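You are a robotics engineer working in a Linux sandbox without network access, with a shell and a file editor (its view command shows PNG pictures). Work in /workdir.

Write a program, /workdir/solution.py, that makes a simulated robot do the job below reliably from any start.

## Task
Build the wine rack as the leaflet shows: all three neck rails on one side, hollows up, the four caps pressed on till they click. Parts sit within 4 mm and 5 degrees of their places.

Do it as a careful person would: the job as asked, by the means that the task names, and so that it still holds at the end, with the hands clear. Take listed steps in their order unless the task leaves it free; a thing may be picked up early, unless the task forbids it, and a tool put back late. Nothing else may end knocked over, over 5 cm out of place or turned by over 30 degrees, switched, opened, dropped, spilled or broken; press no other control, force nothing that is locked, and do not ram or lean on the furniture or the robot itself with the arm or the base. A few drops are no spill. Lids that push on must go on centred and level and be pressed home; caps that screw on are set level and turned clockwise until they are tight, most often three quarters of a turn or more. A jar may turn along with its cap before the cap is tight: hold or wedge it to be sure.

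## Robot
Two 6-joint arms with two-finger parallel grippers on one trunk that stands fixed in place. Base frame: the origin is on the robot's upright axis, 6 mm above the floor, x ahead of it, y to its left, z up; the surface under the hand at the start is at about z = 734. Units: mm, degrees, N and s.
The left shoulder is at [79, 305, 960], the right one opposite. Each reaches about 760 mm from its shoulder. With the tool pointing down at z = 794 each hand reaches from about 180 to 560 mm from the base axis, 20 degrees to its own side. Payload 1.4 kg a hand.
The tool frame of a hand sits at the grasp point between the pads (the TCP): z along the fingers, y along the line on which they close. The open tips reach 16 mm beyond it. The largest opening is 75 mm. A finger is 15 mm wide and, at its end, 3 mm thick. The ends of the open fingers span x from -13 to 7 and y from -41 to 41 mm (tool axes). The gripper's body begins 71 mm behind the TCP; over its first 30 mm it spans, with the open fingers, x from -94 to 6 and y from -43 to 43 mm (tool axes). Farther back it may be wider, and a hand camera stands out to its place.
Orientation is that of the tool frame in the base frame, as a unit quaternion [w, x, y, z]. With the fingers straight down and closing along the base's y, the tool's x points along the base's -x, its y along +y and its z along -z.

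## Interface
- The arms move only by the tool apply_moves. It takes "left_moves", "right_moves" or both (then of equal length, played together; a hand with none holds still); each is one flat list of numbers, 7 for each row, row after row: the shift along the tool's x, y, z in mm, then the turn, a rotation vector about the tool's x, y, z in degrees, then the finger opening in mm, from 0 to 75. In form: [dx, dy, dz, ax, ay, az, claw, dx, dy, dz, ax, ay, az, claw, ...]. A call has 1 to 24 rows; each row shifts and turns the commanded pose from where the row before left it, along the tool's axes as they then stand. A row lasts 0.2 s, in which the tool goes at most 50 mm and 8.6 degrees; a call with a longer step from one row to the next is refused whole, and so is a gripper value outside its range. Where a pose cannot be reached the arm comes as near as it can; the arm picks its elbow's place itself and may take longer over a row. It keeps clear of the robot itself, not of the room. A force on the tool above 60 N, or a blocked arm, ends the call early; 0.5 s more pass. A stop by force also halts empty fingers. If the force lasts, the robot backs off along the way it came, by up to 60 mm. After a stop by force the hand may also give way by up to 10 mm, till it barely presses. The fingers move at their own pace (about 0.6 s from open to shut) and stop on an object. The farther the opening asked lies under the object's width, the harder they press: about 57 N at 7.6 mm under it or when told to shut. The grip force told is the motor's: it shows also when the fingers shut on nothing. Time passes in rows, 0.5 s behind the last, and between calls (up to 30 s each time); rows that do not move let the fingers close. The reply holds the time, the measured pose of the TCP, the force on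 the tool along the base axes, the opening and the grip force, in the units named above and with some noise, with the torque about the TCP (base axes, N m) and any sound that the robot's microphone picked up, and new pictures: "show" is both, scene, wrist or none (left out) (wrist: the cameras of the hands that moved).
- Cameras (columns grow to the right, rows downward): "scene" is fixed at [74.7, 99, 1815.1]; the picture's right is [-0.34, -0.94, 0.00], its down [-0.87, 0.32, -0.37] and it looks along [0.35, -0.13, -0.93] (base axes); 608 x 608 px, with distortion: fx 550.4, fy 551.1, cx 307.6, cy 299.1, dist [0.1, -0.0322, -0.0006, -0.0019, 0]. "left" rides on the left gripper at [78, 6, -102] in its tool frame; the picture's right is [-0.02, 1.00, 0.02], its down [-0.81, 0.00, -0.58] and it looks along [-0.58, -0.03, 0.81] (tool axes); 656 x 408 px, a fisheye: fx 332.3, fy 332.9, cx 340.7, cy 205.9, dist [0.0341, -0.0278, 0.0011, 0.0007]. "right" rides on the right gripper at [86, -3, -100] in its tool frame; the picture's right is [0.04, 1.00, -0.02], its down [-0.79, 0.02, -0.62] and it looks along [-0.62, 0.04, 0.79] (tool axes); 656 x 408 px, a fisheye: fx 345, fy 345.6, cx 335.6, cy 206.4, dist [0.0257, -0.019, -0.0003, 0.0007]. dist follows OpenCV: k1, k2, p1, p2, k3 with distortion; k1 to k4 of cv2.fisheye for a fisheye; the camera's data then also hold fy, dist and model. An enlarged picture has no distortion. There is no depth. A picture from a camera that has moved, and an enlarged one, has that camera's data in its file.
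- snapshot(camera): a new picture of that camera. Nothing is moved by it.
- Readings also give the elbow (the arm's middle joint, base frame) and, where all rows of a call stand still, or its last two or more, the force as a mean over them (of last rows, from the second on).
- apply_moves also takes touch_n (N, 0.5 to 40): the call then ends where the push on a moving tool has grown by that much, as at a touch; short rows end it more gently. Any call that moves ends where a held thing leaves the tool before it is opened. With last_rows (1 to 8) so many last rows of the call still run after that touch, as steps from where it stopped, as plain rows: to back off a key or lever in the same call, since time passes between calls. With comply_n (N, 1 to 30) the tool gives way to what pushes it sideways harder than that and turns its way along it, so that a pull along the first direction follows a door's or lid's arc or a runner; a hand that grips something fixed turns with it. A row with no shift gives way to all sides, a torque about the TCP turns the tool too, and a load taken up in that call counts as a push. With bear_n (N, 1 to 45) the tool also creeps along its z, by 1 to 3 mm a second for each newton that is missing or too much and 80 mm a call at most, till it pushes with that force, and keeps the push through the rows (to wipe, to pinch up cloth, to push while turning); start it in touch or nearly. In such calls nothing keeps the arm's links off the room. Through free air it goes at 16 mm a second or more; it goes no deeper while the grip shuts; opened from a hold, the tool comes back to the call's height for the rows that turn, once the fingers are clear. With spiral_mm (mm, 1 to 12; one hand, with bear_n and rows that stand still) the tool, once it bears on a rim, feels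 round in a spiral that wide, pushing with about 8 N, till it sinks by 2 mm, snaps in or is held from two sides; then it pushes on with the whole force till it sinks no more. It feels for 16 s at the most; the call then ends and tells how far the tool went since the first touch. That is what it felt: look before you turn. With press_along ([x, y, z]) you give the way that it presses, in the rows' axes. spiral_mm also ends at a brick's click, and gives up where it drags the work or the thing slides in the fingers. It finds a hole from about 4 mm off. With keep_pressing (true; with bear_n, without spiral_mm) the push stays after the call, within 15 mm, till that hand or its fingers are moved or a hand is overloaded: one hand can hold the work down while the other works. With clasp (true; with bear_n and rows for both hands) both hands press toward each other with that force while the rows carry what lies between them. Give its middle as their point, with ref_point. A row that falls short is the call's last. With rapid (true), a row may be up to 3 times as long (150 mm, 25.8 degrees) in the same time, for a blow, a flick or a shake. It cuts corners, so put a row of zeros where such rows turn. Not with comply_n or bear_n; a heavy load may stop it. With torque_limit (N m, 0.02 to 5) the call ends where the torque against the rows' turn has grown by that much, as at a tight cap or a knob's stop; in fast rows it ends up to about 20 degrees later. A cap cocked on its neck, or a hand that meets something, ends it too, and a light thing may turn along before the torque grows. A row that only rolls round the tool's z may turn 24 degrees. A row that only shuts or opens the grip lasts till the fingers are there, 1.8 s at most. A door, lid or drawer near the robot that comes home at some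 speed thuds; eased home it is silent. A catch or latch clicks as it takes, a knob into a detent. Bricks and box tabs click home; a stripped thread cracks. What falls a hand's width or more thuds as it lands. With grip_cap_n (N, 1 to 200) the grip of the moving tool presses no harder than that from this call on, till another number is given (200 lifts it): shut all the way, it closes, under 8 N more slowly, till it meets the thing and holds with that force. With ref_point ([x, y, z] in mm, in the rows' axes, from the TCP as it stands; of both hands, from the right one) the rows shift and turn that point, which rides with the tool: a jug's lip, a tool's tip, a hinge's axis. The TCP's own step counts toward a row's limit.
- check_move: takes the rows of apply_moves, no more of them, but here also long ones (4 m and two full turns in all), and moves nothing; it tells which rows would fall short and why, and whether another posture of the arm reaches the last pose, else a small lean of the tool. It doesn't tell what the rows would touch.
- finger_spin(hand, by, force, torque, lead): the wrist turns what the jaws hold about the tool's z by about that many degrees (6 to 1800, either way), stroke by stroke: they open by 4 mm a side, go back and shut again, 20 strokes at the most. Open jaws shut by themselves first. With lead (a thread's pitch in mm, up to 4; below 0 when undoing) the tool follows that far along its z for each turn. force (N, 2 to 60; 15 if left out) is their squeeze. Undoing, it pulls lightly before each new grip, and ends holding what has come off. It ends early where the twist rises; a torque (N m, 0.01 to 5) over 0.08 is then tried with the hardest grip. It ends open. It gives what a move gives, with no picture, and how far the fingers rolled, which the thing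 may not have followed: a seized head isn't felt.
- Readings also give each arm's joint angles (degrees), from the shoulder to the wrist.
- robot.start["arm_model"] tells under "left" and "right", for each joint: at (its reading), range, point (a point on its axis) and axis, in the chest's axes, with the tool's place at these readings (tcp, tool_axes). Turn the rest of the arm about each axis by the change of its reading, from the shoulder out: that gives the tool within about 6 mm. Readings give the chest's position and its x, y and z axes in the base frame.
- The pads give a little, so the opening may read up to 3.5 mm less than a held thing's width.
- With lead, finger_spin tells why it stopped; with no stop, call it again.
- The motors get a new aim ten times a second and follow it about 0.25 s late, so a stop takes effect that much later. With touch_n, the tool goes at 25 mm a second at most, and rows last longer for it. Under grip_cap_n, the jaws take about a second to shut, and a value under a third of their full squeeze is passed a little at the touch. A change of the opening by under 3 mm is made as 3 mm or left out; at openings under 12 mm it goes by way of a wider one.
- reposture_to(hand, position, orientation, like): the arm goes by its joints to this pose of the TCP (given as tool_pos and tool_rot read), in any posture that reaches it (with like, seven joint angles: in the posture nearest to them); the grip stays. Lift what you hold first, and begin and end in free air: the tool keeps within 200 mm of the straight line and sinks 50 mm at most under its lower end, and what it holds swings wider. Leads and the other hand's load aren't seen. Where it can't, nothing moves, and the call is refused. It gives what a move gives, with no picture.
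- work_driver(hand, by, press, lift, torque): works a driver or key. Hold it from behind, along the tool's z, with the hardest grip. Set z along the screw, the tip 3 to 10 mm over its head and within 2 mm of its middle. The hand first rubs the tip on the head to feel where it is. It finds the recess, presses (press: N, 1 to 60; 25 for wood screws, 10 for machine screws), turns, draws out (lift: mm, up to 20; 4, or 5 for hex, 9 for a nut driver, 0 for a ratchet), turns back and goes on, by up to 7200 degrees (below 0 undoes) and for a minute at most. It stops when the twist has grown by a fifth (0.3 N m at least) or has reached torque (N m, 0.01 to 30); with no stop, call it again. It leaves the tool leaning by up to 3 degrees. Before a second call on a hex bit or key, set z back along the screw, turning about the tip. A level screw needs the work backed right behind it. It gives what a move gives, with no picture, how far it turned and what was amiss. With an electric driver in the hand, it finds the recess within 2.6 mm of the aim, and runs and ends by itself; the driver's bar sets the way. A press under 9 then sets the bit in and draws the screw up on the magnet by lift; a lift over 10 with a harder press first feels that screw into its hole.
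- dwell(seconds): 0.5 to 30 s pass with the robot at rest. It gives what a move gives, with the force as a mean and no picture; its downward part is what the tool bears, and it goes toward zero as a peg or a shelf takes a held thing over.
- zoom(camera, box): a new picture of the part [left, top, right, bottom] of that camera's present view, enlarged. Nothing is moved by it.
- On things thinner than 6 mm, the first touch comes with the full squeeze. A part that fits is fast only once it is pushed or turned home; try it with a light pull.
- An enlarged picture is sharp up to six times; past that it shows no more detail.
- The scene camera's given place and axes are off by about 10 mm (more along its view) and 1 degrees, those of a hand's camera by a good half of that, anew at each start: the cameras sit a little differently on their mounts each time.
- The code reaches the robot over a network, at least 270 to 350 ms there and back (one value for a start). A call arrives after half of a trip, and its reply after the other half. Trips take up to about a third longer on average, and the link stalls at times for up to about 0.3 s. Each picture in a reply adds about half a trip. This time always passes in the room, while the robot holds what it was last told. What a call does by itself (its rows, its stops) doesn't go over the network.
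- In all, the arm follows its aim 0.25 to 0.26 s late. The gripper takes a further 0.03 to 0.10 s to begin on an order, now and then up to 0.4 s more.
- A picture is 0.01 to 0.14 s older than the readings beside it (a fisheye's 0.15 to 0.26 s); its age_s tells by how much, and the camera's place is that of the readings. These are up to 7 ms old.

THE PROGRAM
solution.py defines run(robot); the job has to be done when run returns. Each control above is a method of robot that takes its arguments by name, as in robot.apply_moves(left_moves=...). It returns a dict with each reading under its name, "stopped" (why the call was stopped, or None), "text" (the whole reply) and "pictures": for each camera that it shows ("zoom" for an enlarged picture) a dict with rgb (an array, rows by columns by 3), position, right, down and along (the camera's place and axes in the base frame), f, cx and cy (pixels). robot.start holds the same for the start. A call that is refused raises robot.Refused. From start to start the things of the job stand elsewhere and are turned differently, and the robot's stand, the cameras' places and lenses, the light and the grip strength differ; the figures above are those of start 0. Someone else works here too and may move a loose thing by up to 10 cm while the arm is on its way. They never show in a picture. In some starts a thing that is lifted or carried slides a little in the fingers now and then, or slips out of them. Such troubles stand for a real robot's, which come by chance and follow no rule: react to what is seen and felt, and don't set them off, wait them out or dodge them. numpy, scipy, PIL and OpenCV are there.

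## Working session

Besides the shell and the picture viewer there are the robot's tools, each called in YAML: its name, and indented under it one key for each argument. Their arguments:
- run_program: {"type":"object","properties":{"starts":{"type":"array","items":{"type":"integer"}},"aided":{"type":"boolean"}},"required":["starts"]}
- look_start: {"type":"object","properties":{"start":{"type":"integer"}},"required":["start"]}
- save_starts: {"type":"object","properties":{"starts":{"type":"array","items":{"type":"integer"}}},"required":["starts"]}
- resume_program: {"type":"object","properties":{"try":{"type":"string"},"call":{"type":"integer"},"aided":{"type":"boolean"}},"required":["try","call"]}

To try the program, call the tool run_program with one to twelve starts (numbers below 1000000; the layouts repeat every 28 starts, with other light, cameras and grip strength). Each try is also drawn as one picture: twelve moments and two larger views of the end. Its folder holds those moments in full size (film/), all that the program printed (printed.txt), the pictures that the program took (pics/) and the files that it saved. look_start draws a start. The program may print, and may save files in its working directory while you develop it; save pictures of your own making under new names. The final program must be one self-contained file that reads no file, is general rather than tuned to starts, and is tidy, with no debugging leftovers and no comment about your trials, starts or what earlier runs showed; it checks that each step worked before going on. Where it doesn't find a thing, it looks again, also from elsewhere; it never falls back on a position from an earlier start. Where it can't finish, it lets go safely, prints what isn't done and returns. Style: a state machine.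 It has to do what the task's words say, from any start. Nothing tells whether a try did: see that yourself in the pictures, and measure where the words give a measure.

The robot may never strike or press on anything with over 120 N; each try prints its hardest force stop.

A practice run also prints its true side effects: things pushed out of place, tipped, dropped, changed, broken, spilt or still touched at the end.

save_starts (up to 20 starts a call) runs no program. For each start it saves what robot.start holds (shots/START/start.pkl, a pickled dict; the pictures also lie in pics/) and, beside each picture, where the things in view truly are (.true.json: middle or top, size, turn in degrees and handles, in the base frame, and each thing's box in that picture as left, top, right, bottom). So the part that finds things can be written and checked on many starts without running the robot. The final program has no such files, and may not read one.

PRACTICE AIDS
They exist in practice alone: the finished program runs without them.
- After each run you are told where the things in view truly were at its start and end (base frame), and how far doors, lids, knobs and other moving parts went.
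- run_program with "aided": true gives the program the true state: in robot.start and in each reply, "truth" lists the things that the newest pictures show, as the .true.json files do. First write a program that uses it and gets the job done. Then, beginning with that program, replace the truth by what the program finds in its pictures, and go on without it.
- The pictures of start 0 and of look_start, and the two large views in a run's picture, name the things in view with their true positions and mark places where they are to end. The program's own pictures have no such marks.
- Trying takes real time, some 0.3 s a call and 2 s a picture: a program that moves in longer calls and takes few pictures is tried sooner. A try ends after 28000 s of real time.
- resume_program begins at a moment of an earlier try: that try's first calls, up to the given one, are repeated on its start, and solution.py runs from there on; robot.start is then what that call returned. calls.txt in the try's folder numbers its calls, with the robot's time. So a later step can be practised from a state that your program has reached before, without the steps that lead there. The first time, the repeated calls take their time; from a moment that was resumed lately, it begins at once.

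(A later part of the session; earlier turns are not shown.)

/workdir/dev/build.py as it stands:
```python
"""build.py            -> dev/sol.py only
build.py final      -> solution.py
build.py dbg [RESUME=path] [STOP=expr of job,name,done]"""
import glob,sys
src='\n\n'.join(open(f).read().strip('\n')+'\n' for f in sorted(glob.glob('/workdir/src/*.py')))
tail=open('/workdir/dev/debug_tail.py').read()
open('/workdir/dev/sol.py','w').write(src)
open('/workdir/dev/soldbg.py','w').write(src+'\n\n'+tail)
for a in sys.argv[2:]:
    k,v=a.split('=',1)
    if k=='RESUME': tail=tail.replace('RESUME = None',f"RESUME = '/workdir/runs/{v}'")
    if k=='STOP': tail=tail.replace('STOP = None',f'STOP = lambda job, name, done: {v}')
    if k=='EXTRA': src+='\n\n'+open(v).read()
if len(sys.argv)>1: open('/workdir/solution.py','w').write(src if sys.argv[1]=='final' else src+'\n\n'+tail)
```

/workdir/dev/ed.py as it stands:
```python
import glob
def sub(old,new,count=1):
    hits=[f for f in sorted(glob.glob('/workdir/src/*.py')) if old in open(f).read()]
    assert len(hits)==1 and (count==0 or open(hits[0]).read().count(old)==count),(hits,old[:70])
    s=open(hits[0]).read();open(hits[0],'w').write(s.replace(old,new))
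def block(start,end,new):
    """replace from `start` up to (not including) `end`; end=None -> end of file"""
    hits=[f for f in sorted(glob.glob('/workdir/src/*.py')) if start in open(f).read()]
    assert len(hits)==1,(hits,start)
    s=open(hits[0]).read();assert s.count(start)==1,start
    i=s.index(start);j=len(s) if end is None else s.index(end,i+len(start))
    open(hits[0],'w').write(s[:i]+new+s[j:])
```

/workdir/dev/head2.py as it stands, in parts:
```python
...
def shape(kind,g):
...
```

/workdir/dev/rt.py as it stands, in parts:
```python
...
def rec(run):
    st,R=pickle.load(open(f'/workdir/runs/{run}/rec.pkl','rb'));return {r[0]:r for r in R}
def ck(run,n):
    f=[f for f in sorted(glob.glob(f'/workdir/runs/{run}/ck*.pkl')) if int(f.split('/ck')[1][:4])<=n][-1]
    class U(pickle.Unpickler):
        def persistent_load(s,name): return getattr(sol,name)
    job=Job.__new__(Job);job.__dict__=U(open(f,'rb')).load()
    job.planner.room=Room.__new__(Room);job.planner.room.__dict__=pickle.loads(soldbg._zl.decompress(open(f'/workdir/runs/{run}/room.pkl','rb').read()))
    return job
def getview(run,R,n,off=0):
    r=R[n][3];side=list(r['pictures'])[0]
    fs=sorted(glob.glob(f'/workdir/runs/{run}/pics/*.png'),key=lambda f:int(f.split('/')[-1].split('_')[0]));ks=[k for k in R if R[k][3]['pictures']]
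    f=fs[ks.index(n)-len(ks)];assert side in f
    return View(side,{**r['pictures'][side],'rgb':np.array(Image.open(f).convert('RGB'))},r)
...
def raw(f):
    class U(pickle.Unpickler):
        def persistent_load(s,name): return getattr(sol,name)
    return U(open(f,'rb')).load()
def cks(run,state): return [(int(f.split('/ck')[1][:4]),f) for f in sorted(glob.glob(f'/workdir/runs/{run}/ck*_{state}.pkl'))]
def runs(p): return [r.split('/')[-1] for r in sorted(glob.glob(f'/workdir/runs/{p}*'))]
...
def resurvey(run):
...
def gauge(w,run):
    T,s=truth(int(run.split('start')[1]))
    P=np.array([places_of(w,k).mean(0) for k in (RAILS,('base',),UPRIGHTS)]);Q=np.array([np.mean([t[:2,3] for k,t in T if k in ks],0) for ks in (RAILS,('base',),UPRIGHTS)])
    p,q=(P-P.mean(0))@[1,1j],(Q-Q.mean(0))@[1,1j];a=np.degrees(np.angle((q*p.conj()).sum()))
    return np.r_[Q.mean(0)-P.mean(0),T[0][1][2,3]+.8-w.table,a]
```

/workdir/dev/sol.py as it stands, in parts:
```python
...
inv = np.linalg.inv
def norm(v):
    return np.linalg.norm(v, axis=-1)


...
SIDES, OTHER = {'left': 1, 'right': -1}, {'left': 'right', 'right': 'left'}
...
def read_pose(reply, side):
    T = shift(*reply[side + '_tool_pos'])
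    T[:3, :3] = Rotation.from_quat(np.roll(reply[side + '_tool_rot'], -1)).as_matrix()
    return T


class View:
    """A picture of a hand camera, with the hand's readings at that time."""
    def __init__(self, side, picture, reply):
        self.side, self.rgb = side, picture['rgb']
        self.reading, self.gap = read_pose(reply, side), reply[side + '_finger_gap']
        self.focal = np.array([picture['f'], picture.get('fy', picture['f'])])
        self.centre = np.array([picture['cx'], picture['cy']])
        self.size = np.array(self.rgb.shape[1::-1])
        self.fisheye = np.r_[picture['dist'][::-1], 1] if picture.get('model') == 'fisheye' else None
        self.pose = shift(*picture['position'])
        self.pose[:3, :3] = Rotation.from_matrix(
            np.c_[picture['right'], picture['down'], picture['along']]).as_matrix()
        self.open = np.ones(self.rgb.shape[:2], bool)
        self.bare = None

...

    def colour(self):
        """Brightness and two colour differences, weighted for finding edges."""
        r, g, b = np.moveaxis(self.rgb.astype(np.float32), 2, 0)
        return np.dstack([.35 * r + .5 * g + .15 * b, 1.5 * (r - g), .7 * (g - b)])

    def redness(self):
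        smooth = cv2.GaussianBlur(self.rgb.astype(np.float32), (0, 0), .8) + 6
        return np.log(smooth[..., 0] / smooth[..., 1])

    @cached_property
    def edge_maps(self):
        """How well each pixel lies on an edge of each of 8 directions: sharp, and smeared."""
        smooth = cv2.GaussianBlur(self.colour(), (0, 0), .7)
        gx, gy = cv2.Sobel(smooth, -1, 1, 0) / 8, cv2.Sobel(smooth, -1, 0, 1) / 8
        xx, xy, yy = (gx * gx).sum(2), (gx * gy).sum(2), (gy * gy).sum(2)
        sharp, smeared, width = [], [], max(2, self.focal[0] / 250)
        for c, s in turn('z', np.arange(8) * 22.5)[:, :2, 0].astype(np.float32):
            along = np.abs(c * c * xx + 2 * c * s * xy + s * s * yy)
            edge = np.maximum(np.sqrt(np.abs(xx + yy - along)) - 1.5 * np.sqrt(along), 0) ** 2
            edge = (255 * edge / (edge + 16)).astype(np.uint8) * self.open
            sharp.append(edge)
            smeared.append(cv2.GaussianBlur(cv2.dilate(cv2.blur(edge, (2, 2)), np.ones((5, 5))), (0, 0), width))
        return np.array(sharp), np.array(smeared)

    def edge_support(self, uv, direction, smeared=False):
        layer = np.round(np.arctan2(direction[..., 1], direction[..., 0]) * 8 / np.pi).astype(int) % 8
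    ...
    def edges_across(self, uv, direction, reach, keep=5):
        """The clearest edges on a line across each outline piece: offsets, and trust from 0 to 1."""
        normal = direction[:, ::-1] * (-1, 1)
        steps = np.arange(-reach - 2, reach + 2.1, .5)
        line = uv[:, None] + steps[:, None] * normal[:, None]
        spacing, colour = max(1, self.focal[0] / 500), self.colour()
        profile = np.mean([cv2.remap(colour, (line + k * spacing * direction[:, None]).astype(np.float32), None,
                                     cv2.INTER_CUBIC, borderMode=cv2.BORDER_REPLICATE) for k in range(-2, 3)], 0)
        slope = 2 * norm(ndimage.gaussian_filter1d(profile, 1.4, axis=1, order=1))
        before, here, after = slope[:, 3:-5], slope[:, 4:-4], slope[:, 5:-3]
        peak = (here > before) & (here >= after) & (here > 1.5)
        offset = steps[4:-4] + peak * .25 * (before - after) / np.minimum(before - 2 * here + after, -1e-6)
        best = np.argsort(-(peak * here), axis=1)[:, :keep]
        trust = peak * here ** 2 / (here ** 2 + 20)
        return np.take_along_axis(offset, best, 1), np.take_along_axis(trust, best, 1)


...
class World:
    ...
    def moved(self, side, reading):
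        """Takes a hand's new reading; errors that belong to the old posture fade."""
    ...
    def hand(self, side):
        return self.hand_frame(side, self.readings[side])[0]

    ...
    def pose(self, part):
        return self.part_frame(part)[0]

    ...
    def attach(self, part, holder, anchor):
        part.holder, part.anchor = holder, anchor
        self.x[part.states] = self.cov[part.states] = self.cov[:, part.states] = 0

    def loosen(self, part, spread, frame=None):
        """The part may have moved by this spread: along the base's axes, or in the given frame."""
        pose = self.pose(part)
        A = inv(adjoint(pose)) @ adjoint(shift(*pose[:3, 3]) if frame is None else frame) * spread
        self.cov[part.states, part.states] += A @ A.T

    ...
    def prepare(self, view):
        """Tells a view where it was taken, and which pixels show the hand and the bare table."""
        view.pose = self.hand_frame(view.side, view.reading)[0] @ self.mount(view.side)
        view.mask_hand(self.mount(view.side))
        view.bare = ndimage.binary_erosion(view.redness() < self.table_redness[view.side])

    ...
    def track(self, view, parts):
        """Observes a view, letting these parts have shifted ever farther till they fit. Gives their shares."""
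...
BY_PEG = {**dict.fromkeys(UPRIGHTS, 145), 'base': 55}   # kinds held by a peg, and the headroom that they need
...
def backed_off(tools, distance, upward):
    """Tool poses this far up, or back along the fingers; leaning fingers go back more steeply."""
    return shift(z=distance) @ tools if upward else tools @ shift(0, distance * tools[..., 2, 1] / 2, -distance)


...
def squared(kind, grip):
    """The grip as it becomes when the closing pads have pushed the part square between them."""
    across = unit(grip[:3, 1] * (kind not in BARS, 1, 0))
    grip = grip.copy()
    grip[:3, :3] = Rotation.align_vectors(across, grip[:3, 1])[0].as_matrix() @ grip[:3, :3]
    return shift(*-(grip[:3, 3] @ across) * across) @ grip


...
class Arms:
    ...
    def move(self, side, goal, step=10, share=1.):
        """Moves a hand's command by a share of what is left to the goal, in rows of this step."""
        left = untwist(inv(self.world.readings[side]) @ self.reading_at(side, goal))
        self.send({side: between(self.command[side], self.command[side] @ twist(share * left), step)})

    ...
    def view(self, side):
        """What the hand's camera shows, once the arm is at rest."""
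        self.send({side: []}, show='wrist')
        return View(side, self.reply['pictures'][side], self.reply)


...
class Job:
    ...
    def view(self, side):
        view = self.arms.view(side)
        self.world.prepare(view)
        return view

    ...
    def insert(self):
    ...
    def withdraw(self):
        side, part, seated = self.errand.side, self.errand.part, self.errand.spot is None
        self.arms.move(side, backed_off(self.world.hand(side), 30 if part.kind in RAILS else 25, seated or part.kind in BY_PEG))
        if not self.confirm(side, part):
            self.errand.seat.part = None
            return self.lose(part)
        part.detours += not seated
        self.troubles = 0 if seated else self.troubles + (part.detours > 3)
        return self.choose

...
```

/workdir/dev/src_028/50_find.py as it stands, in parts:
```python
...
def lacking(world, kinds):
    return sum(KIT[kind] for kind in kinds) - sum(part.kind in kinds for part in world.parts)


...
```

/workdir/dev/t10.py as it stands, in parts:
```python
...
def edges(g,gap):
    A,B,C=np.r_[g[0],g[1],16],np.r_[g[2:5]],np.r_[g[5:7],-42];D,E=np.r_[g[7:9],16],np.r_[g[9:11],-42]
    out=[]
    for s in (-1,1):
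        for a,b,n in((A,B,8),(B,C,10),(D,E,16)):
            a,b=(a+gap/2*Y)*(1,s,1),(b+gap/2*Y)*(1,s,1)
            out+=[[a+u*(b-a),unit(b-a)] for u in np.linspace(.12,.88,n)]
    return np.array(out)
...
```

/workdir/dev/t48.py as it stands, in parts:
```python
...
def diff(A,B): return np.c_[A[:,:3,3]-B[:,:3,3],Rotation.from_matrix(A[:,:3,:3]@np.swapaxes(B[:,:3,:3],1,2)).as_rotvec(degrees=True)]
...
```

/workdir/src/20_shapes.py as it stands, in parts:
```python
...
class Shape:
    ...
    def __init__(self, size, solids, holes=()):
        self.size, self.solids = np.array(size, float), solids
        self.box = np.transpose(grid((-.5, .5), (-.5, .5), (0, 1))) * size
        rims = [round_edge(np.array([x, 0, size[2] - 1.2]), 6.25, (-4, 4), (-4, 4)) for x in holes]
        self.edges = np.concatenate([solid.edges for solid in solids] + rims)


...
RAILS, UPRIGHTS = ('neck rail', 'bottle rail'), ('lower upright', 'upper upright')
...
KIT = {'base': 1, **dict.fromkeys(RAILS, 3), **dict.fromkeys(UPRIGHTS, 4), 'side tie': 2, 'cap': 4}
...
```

View /workdir/v/a.png

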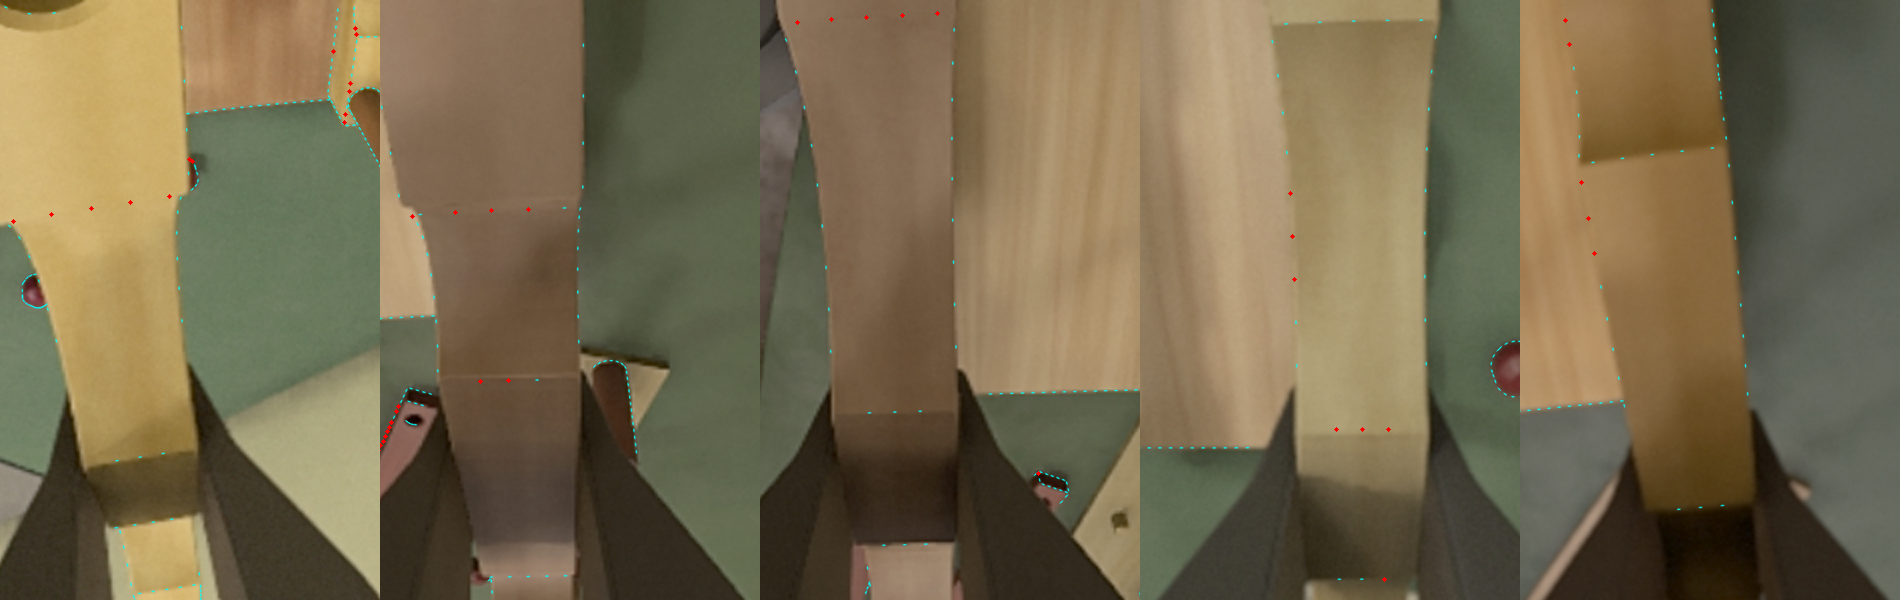

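```bash
cd /workdir && python - <<'E'
import sys; sys.path.insert(0,'dev')
from ed import *
sub("6.25, (-4, 4), (-4, 4)) for x in holes]","6.25, (-1, 2.5), (-1, 2.5)) for x in holes]")
block("    def colour(self):","    def redness(self):",'''    @cached_property
    def colour(self):
        """Brightness and two colour differences, weighted for finding edges; shadows are lifted as the grain allows."""
        rgb = self.rgb.astype(np.float32)
        grain = np.percentile(norm(np.diff(cv2.GaussianBlur(rgb, (0, 0), 1), axis=1)), 40)
        r, g, b = np.moveaxis(rgb + np.clip(1 / (grain + .01) - 1, 0, 1.2) * 30 * np.tanh(rgb / 30), 2, 0)
        return np.dstack([.35 * r + .5 * g + .15 * b, 1.5 * (r - g), .7 * (g - b)])

''')
sub("self.colour()","self.colour",0)
E
grep -n "colour" src/*.py | cut -c1-120; python dev/build.py; cd dev; cat > t58.py <<'E'
from rt import *
for run in runs('028'):
    out=run[4:]
    for side in SIDES:
        fs=sorted(glob.glob(f'/workdir/runs/{run}/pics/*_{side}.png'))[::12]
        N={0:[],1:[],2:[]};G=[]
        for f in fs:
            rgb=np.array(Image.open(f).convert('RGB'));v=View.__new__(View);v.rgb=rgb
            G.append(np.percentile(norm(np.diff(cv2.GaussianBlur(rgb.astype(np.float32), (0, 0), 1), axis=1)), 40))
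            c=v.colour;s=cv2.GaussianBlur(c,(0,0),sigmaX=.7,sigmaY=1.4);g=norm(cv2.Sobel(s,-1,1,0,ksize=1)/2)
            b=cv2.blur(rgb.mean(2),(9,9))
            for k,(lo,hi) in enumerate(((8,30),(30,70),(70,200))):
                m=(b>lo)&(b<hi)
                if m.sum()>2000:N[k].append(np.percentile(g[m],40))
        out+=f' | grain {min(G):.2f}-{max(G):.2f} n'+' '.join(f'{np.median(N[k]):.2f}' if N[k] else '-' for k in N)
    print(out)
run='028_start185';R=rec(run)
for c,m,n in((600,602,607),(629,631,636),(655,657,662)):
    j=ck(run,c);w=j.world;e=j.errand;p=e.part;s=e.side
    v=getview(run,R,m);w.moved(s,v.reading);w.prepare(v);w.track(v,[p,j.base])
    w.moved(s,read_pose(R[n-2][3],s));down=w.hand(s);w.attach(p,s,inv(squared(p.kind,inv(w.pose(p))@down)));w.loosen(p,np.array([1,.3,1,.5,1,.5]),down)
    v=getview(run,R,n);w.moved(s,v.reading);w.prepare(v);print(w.track(v,[p,j.base]))
E
python t58.py
```

```text
src/30_view.py:62:    def colour(self):
src/30_view.py:63:        """Brightness and two colour differences, weighted for finding edges; shadows are lifted as th
src/30_view.py:76:        smooth = cv2.GaussianBlur(self.colour, (0, 0), .7)
src/30_view.py:97:        spacing, colour = max(1, self.focal[0] / 500), self.colour
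src/30_view.py:98:        profile = np.mean([cv2.remap(colour, (line + k * spacing * direction[:, None]).astype(np.float
start183 | grain 1.04-1.09 n0.81 1.07 0.93 | grain 0.86-1.10 n0.85 0.98 0.85
start184 | grain 0.64-0.86 n0.69 0.69 0.64 | grain 0.53-0.63 n0.63 0.66 0.49
start185 | grain 0.35-0.52 n0.60 0.48 0.42 | grain 0.43-0.61 n0.66 0.62 0.45
start186 | grain 0.52-0.62 n0.60 0.64 0.51 | grain 0.58-0.74 n0.70 0.72 0.54
start188 | grain 0.71-0.91 n0.76 0.75 0.75 | grain 0.79-0.93 n0.77 0.90 0.79
start189 | grain 0.45-0.69 n0.66 0.55 0.48 | grain 0.91-1.05 n0.92 1.03 0.88
start190 | grain 0.71-0.85 n0.74 0.75 0.71 | grain 0.32-0.43 n0.58 0.47 0.34
start192 | grain 0.35-0.44 n0.53 0.44 0.37 | grain 0.63-0.74 n0.77 0.70 0.59
start193 | grain 0.62-0.79 n0.59 0.65 0.64 | grain 0.45-0.60 n0.65 0.54 0.50
start195 | grain 0.91-1.08 n0.89 0.96 0.98 | grain 0.84-0.96 n0.87 0.84 0.81
[0.94 0.79]
[0.94 0.85]
[0.82 0.85]
```

```bash
cd /workdir && python - <<'E'
import sys; sys.path.insert(0,'dev')
from ed import *
block("    @cached_property\n    def colour(self):","    def redness(self):",'''    @cached_property
    def tones(self):
        """A curve over the pixel values that lifts the shadows as far as the grain allows."""
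        grain = np.percentile(norm(np.diff(cv2.GaussianBlur(self.rgb.astype(np.float32), (0, 0), 1), axis=1)), 40)
        values = np.arange(256)
        return (values + 30 * (1 / np.clip(grain, .45, 1) - 1) * np.tanh(values / 30)).astype(np.float32)

    def colour(self):
        """Brightness and two colour differences, weighted for finding edges."""
        r, g, b = np.moveaxis(self.tones[self.rgb], 2, 0)
        return np.dstack([.35 * r + .5 * g + .15 * b, 1.5 * (r - g), .7 * (g - b)])

''')
sub("self.colour,","self.colour(),")
sub("/ 500), self.colour\n","/ 500), self.colour()\n")
sub("""        self.arms.move(side, backed_off(self.world.hand(side), 30 if part.kind in RAILS else 25, seated or part.kind in BY_PEG))
""","""        distance = 30 if part.kind in RAILS else 22
        self.arms.move(side, backed_off(self.world.hand(side), distance, seated or part.kind in BY_PEG))
""")
E
python dev/build.py; cat src/50_find.py; cd dev; cat > t59.py <<'E'
from rt import *
import sys,time
for run in sum((runs(p) for p in sys.argv[1:]),[]):
    t=time.time();w,room,R=resurvey(run)
    if not w: print(run,'NO BASE');continue
    old=raw(cks(run,'choose')[0][1])['world'] if run>='028' else None
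    d=''
    if old: d=np.max([min(norm((w.pose(p)-old.pose(q))[:2,3]) for q in old.parts) for p in w.parts]).round(1)
    print(run,len(w.parts),lacking(w,KIT),gauge(w,run),d,f'{time.time()-t:.0f}s',flush=True)
E
(python t59.py 028 > /tmp/f1.txt 2>&1 &) ; python t59.py 025 > /tmp/f2.txt 2>&1; sleep 30; cat /tmp/f1.txt /tmp/f2.txt
```

```text
# ---------------------------------------------------------------- finding the parts

CELL = 3.
MAP = np.stack(np.meshgrid(np.arange(60, 1020, CELL), np.arange(-690, 900, CELL), indexing='ij'), -1)
HOLDER_HEIGHT = 8.                          # of the plate that the uprights come on


def table_redness(views):
    """The redness under which one camera shows the table, its least red large area."""
    counts, bins = np.histogram(np.concatenate([view.redness()[view.open] for view in views]), 150, (-1.2, .3))
    counts = ndimage.gaussian_filter1d(counts.astype(float), 3)
    peaks = (counts == ndimage.maximum_filter1d(counts, 15)) & (counts > .15 * counts.max())
    return bins[np.argmax(peaks)] + .13


def cover_map(world, views, height):
    """For each cell: 0 where bare table shows, 1 where only unknown things do, NaN where nothing does."""
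    points = np.dstack([MAP, np.full(MAP.shape[:2], world.table + height)]).astype(np.float32)
    shown = [view.lookup(view.open * (1 + view.bare.astype(np.uint8)), view.project(points)) for view in views]
    cover = np.where(np.max(shown, 0) == 2, 0, np.nan).astype(np.float32)
    cover[MAP[..., 0] < SHELF.high[0] + 20] = np.nan
    for value, code in ((0, 2), (1, 1)):
        for view, codes in zip(views, shown):
            ask = np.isnan(cover) & (codes == code)
            ask[ask] = ~world.hidden(view.pose[:3, 3], points[ask])
            cover[ask] = value
    return cover


def on_map(values, points):
    i = np.clip((points[..., :2] - MAP[0, 0]) / CELL + .5, 0, np.array(values.shape) - 1).astype(int)
    return values[i[..., 0], i[..., 1]]


def distance_to(cells):
    """Signed distance of each cell from a region of the map."""
    outer, inner = (cv2.distanceTransform(c.astype(np.uint8), cv2.DIST_L2, 5) for c in (~cells, cells))
    return CELL * np.clip(outer - inner, -1e3, 1e3)


def box_mean(image, length, width, yaw):
    """The mean of a map over a turned rectangle round each cell."""
    n = int(np.hypot(length, width) / 2 / CELL)
    offsets = CELL * np.stack(np.mgrid[-n:n + 1, -n:n + 1], -1) @ turn('z', yaw)[:2, :2]
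    kernel = (np.abs(offsets) <= (length / 2, width / 2)).all(-1).astype(np.float32)
    return cv2.filter2D(image, -1, kernel / kernel.sum())


def footprint(cover, size, yaw, rim):
    """For each cell: the cover inside a rectangle of this size, and in a band round it."""
    inner, tight, wide = (box_mean(cover, *(size + extra), yaw) for extra in (-rim, rim, 3 * rim))
    share = float(np.prod(size + rim) / np.prod(size + 3 * rim))
    return inner, (wide - share * tight) / (1 - share)


def edge_score(kind, poses, scale, views, pieces, smeared):
    """For each pose of a part: how much of its outline lies on edges of the pictures."""
    edges = SHAPES[kind].edges
    found = expected = 0
    for view in views:
        in_camera = inv(view.pose) @ poses
        eyes = -(in_camera[:, None, :3, 3] @ in_camera[:, :3, :3])[:, 0] / scale
        shown, bounding = visible_pieces(edges, eyes, view.focal[0])
        sums = np.cumsum(shown * (.5 + .5 * bounding) * norm(edges[:, 1]))
        ends = sums[len(edges) - 1::len(edges)]
        lengths = np.diff(ends, prepend=0)
        picks = np.searchsorted(sums, ends[:, None] - lengths[:, None] * (np.arange(pieces) + .5) / pieces)
        middle, step = (edges[:, k][picks % len(edges)] * scale for k in (0, 1))
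        uv = view.pixels(carry(in_camera, middle))
        direction = view.pixels(carry(in_camera, middle + unit(step))) - uv
        weight = view.lookup(view.open, uv) * norm(direction) / pieces
        found += (weight * view.edge_support(uv, direction, smeared)).sum(1)
        expected += weight.sum(1)
    return found / (expected + .1)


def climb(world, kind, pose, views):
    """Nudges a pose on the table to where its outline fits best. Gives the score and the pose."""
    for width in (5, 2, 1.2, .7, .35):
        x, y, yaw = np.c_[np.zeros(3), width * world.random.normal(size=(3, 40))]
        if width > 2 and kind not in ROUND:
            (x, y), yaw = 2 * x * pose[:2, :1], 0
        tries = shift(*pose[:2, 3]) @ shift(x, y) @ turn('z', yaw / 2) @ shift(*-pose[:2, 3]) @ pose
        score = edge_score(kind, tries, world.scale, views, 100, width > 1.5)
        pose = tries[score.argmax()]
    return score.max(), pose


def guess_base(world, view):
    """The large rectangle with bare table round it that is most like the base: score and pose."""
    yaws = np.arange(0, 180, 6)
    cover = np.nan_to_num(cover_map(world, [view], BOARD), nan=.55)
    prints = (footprint(cover, SHAPES['base'].size[:2] * world.scale, yaw, 24) for yaw in yaws)
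    score = np.array([2 * inside[::2, ::2] - around[::2, ::2] - 1 for inside, around in prints])
    k, i, j = np.unravel_index(np.argsort(-score, axis=None)[:1500], score.shape)
    poses = shift(*MAP[2 * i, 2 * j].T, world.table) @ turn('z', yaws[k])
    score = score[k, i, j] + in_batches(lambda some: edge_score('base', some, world.scale, [view], 80, True), poses, 200)
    return score.max(), poses[score.argmax()]


def search(world, kinds, views, cover, floor):
    """Yields (score, pose, kind) for parts of these kinds on the covered cells, the clearest first."""
    size = SHAPES[kinds[0]].size[:2] * world.scale
    yaws = np.arange(0, 180, 180 if kinds[0] in ROUND else 3)
    cover, places = np.nan_to_num(cover, nan=.8), []
    for yaw in yaws:
        inside, around = footprint(cover, size, yaw, 8)
        fit = (inside > .88) & ((around < .85) | (floor > 0))
        places.append(np.c_[MAP[fit], np.full(fit.sum(), yaw), around[fit] + world.random.random(fit.sum())])
    places = np.concatenate(places)
    x, y, yaw, _ = places[np.argsort(places[:, 3])[:20000]].T
    poses = shift(x, y, world.table + on_map(floor, np.c_[x, y])) @ turn('z', yaw)
    poses = poses[world.distance(poses[:, :3, 3] + 10 * Z, world.resting()) > 7]
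    score = in_batches(lambda some: edge_score(kinds[0], some, world.scale, views, 24, True), poses, 400)
    while len(poses):
        best = score.argmax()
        fit = max(((*climb(world, kind, poses[best], views), kind) for kind in kinds), key=lambda f: f[0])
        yield fit
        apart = (np.abs(carry(inv(fit[1]), poses[:, :3, 3])[:, :2]) > .9 * size).any(1)
        apart[best] = False
        poses, score = poses[apart], score[apart]


class Room:
    """Distance maps of what is not a part: the table's rim, the uprights' holder, tall things, the wall."""

    def __init__(self, cover, uprights):
        regions, _ = ndimage.label(distance_to(cover == 0) < -8)
        sizes = np.bincount(regions.ravel())
        bare = MAP[(regions > 0) & (sizes[regions] > .05 * sizes[1:].max())]
        corners = cv2.boxPoints(cv2.minAreaRect(bare.astype(np.float32)))
        middles = (corners + np.roll(corners, 1, 0)) / 2
        normals = unit(middles - corners.mean(0))
        beyond = MAP @ normals.T - (middles * normals).sum(1) - 8
        self.rim = -beyond.max(-1)
        large = distance_to(distance_to((cover == 1) & (self.rim > 0)) < -33) < 38
        cells = np.zeros(cover.shape, bool)
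        for place in uprights:
            cells |= norm(MAP - place[:2]) < 75
        self.holder = distance_to(ndimage.binary_opening(cells & (cover != 0) & (self.rim > 0), np.ones((15, 15))))
        self.tall = distance_to(large & (cover != 0) & ~cells)
        self.wall = -beyond[..., normals[:, 1].argmax()]


def calibrate_cameras(world, views):
    """Fits the fingers in the mean of each camera's pictures, where all else is washed out."""
    for side in SIDES:
        own = [view for view in views if view.side == side]
        mean = copy.copy(own[0])
        mean.rgb, mean.gap = np.mean([view.rgb for view in own], 0), np.mean([view.gap for view in own])
        world.mounts[side] = inv(mean.reading) @ mean.pose
        world.observe(mean)
        for view in own:
            view.mask_hand(world.mount(side))
        world.table_redness[side] = table_redness(own)
        for view in own:
            world.prepare(view)


def find_base(world, views):
    """Finds the base with each hand's camera, and by it the errors of both arms. None if it doesn't show."""
    twins = []
    for side in SIDES:
        world.parts.clear()
        guesses = sorted(((*guess_base(world, view), view) for view in views if view.side == side),
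                         key=lambda guess: -guess[0])
        twins.append(world.add('base', guesses[0][1], 25 * ON_TABLE))
        for doubt, (_, _, view) in itertools.product((12, 4), guesses):
            world.observe(view, doubt)
    world.fuse(*twins)
    for side in SIDES:
        length, share = np.transpose([world.observe(view)[twins[1]] for view in views if view.side == side])
        if length @ share <= .6 * length.sum():
            return None
    return twins[1]


def lacking(world, kinds):
    return sum(KIT[kind] for kind in kinds) - sum(part.kind in kinds for part in world.parts)


def places_of(world, kinds):
    return np.array([world.pose(part)[:2, 3] for part in world.parts if part.kind in kinds])


def find_parts(world, views, known_room=None):
    """Adds the parts of the kit that are still lacking and show in the views. Gives the room round them."""
    for kinds in (RAILS, UPRIGHTS, ('side tie',), ('cap',), ()):
        if not lacking(world, kinds) and (kinds or known_room):
            continue
        cover = cover_map(world, views, 4)
        room = known_room or Room(cover, places_of(world, UPRIGHTS))
        if not kinds:
            return room
        floor = np.zeros(cover.shape)
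        cover[(room.rim < -10) | (room.tall < 5) & (kinds[0] in ('side tie', 'cap'))] = 0
        if kinds == UPRIGHTS:
            cover *= cover_map(world, views, SLEEVE)
            floor[(room.holder < 0) | (known_room is None)] = HOLDER_HEIGHT
        fits = itertools.islice(search(world, kinds, views, cover, floor), lacking(world, kinds) + 3)
        for score, pose, kind in sorted(fits, key=lambda fit: -fit[0]):
            if kind in UPRIGHTS:
                kind = max(UPRIGHTS, key=lambda twin: lacking(world, (twin,)))
            if score > .42 and lacking(world, (kind,)):
                world.add(kind, pose, 1.5 * ON_TABLE + np.array([0, 0, 1, .4, .4, 0]) * (kind in UPRIGHTS))


def sort_uprights(world):
    """The uprights look alike, but come in two rows: the lower ones in front, and behind those that take the caps."""
    places = places_of(world, UPRIGHTS)
    places -= np.median(places, 0)
    across = min(turn('z', np.arange(-89, 90))[:, :2, 0], key=lambda way: np.ptp(np.sort(places @ way).reshape(2, 4), 1).min())
    uprights = [part for part in world.parts if part.kind in UPRIGHTS]
    for rank, i in enumerate(np.argsort(places @ across)):
        uprights[i].kind = UPRIGHTS[rank // 4]
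Traceback (most recent call last):
  File "/workdir/dev/t59.py", line 4, in <module>
    t=time.time();w,room,R=resurvey(run)
                           ~~~~~~~~^^^^^
  File "/workdir/dev/rt.py", line 42, in resurvey
    calibrate_cameras(w,V);base=find_base(w,V)
    ~~~~~~~~~~~~~~~~~^^^^^
  File "/workdir/dev/sol.py", line 975, in calibrate_cameras
    world.observe(mean)
    ~~~~~~~~~~~~~^^^^^^
  File "/workdir/dev/sol.py", line 759, in observe
    self.rough_fit(view, outline)
    ~~~~~~~~~~~~~~^^^^^^^^^^^^^^^
  File "/workdir/dev/sol.py", line 735, in rough_fit
    score = view.edge_support(uv, outline.direction[pieces], True).mean(1) - .002 * (tries ** 2).sum(1)
            ~~~~~~~~~~~~~~~~~^^^^^^^^^^^^^^^^^^^^^^^^^^^^^^^^^^^^^
  File "/workdir/dev/sol.py", line 443, in edge_support
    return self.lookup(self.edge_maps[smeared], uv, layer) / 255
                       ^^^^^^^^^^^^^^
  File "/workdir/dev/sol.py", line 429, in edge_maps
    smooth = cv2.GaussianBlur(self.colour(), (0, 0), .7)
                              ~~~~~~~~~~~^^
  File "/workdir/dev/sol.py", line 419, in colour
    r, g, b = np.moveaxis(self.tones[self.rgb], 2, 0)
                          ~~~~~~~~~~^^^^^^^^^^
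IndexError: arrays used as indices must be of integer (or boolean) type
Traceback (most recent call last):
  File "/workdir/dev/t59.py", line 4, in <module>
    t=time.time();w,room,R=resurvey(run)
                           ~~~~~~~~^^^^^
  File "/workdir/dev/rt.py", line 42, in resurvey
    calibrate_cameras(w,V);base=find_base(w,V)
    ~~~~~~~~~~~~~~~~~^^^^^
  File "/workdir/dev/sol.py", line 975, in calibrate_cameras
    world.observe(mean)
    ~~~~~~~~~~~~~^^^^^^
  File "/workdir/dev/sol.py", line 759, in observe
    self.rough_fit(view, outline)
    ~~~~~~~~~~~~~~^^^^^^^^^^^^^^^
  File "/workdir/dev/sol.py", line 735, in rough_fit
    score = view.edge_support(uv, outline.direction[pieces], True).mean(1) - .002 * (tries ** 2).sum(1)
            ~~~~~~~~~~~~~~~~~^^^^^^^^^^^^^^^^^^^^^^^^^^^^^^^^^^^^^
  File "/workdir/dev/sol.py", line 443, in edge_support
    return self.lookup(self.edge_maps[smeared], uv, layer) / 255
                       ^^^^^^^^^^^^^^
  File "/workdir/dev/sol.py", line 429, in edge_maps
    smooth = cv2.GaussianBlur(self.colour(), (0, 0), .7)
                              ~~~~~~~~~~~^^
  File "/workdir/dev/sol.py", line 419, in colour
    r, g, b = np.moveaxis(self.tones[self.rgb], 2, 0)
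                          ~~~~~~~~~~^^^^^^^^^^
IndexError: arrays used as indices must be of integer (or boolean) type
```

```bash
cd /workdir && python - <<'E'
import sys; sys.path.insert(0,'dev')
from ed import *
block("    @cached_property\n    def tones(self):","    def redness(self):",'''    def colour(self):
        """Brightness and two colour differences, weighted for finding edges. Shadows are lifted as the grain allows."""
        rgb, lift = self.rgb.astype(np.float32), 1 / float(np.clip(self.grain, .45, 1)) - 1
        r, g, b = np.moveaxis(rgb + lift * 30 * np.tanh(rgb / 30), 2, 0)
        return np.dstack([.35 * r + .5 * g + .15 * b, 1.5 * (r - g), .7 * (g - b)])

''')
sub("""        self.open = np.ones(self.rgb.shape[:2], bool)
""","""        self.grain = np.percentile(norm(np.diff(cv2.GaussianBlur(self.rgb.astype(np.float32), (0, 0), 1), axis=1)), 40)
        self.open = np.ones(self.rgb.shape[:2], bool)
""")
sub("""np.mean([view.gap for view in own])
""","""np.mean([view.gap for view in own])
        mean.grain = np.inf     # lifted shadows would make the dark fingers look thinner
""")
E
python dev/build.py; cd dev
(python t59.py 028 > /tmp/f1.txt 2>&1 &) ; python t59.py 025 > /tmp/f2.txt 2>&1; sleep 40; cat /tmp/f1.txt /tmp/f2.txt
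```

```text
028_start183 21 0 [-0.81  0.19  0.04 -0.  ] 0.1 43s
028_start184 21 0 [-0.37 -0.03 -0.04 -0.02] 0.8 41s
028_start185 21 0 [-1.86  4.32 -0.02 -0.19] 1.9 41s
028_start186 21 0 [-0.43  0.64  0.47 -0.05] 0.2 44s
028_start188 21 0 [-0.72  0.8   1.06  0.04] 0.1 42s
028_start189 21 0 [-0.22  0.6   0.55  0.01] 0.3 42s
028_start190 21 0 [-0.63  1.35  0.67 -0.  ] 0.4 42s
028_start192 21 0 [-1.04  0.54  0.96  0.03] 0.3 44s
028_start193 21 0 [-0.44  0.64  0.37 -0.11] 0.3 41s
025_start144 21 0 [0.37 2.07 0.18 0.  ]  42s
025_start147 21 0 [-0.65  0.91  0.18  0.08]  41s
025_start148 21 0 [-0.94  0.26  0.11 -0.04]  44s
025_start152 21 0 [-0.65  0.39 -0.11 -0.08]  43s
025_start154 21 0 [-0.92 -0.74  0.32  0.08]  41s
025_start156 21 0 [-0.22  0.18 -0.39 -0.02]  42s
025_start159 21 0 [-0.27  0.33 -0.16  0.1 ]  42s
025_start163 21 0 [ 0.86  2.54 -0.55 -0.08]  43s
025_start166 21 0 [-0.44  0.65  0.6  -0.15]  41s
```

```bash
cd /workdir && python dev/build.py dbg && cp -r src dev/src_032
```

```text
(no output)
```

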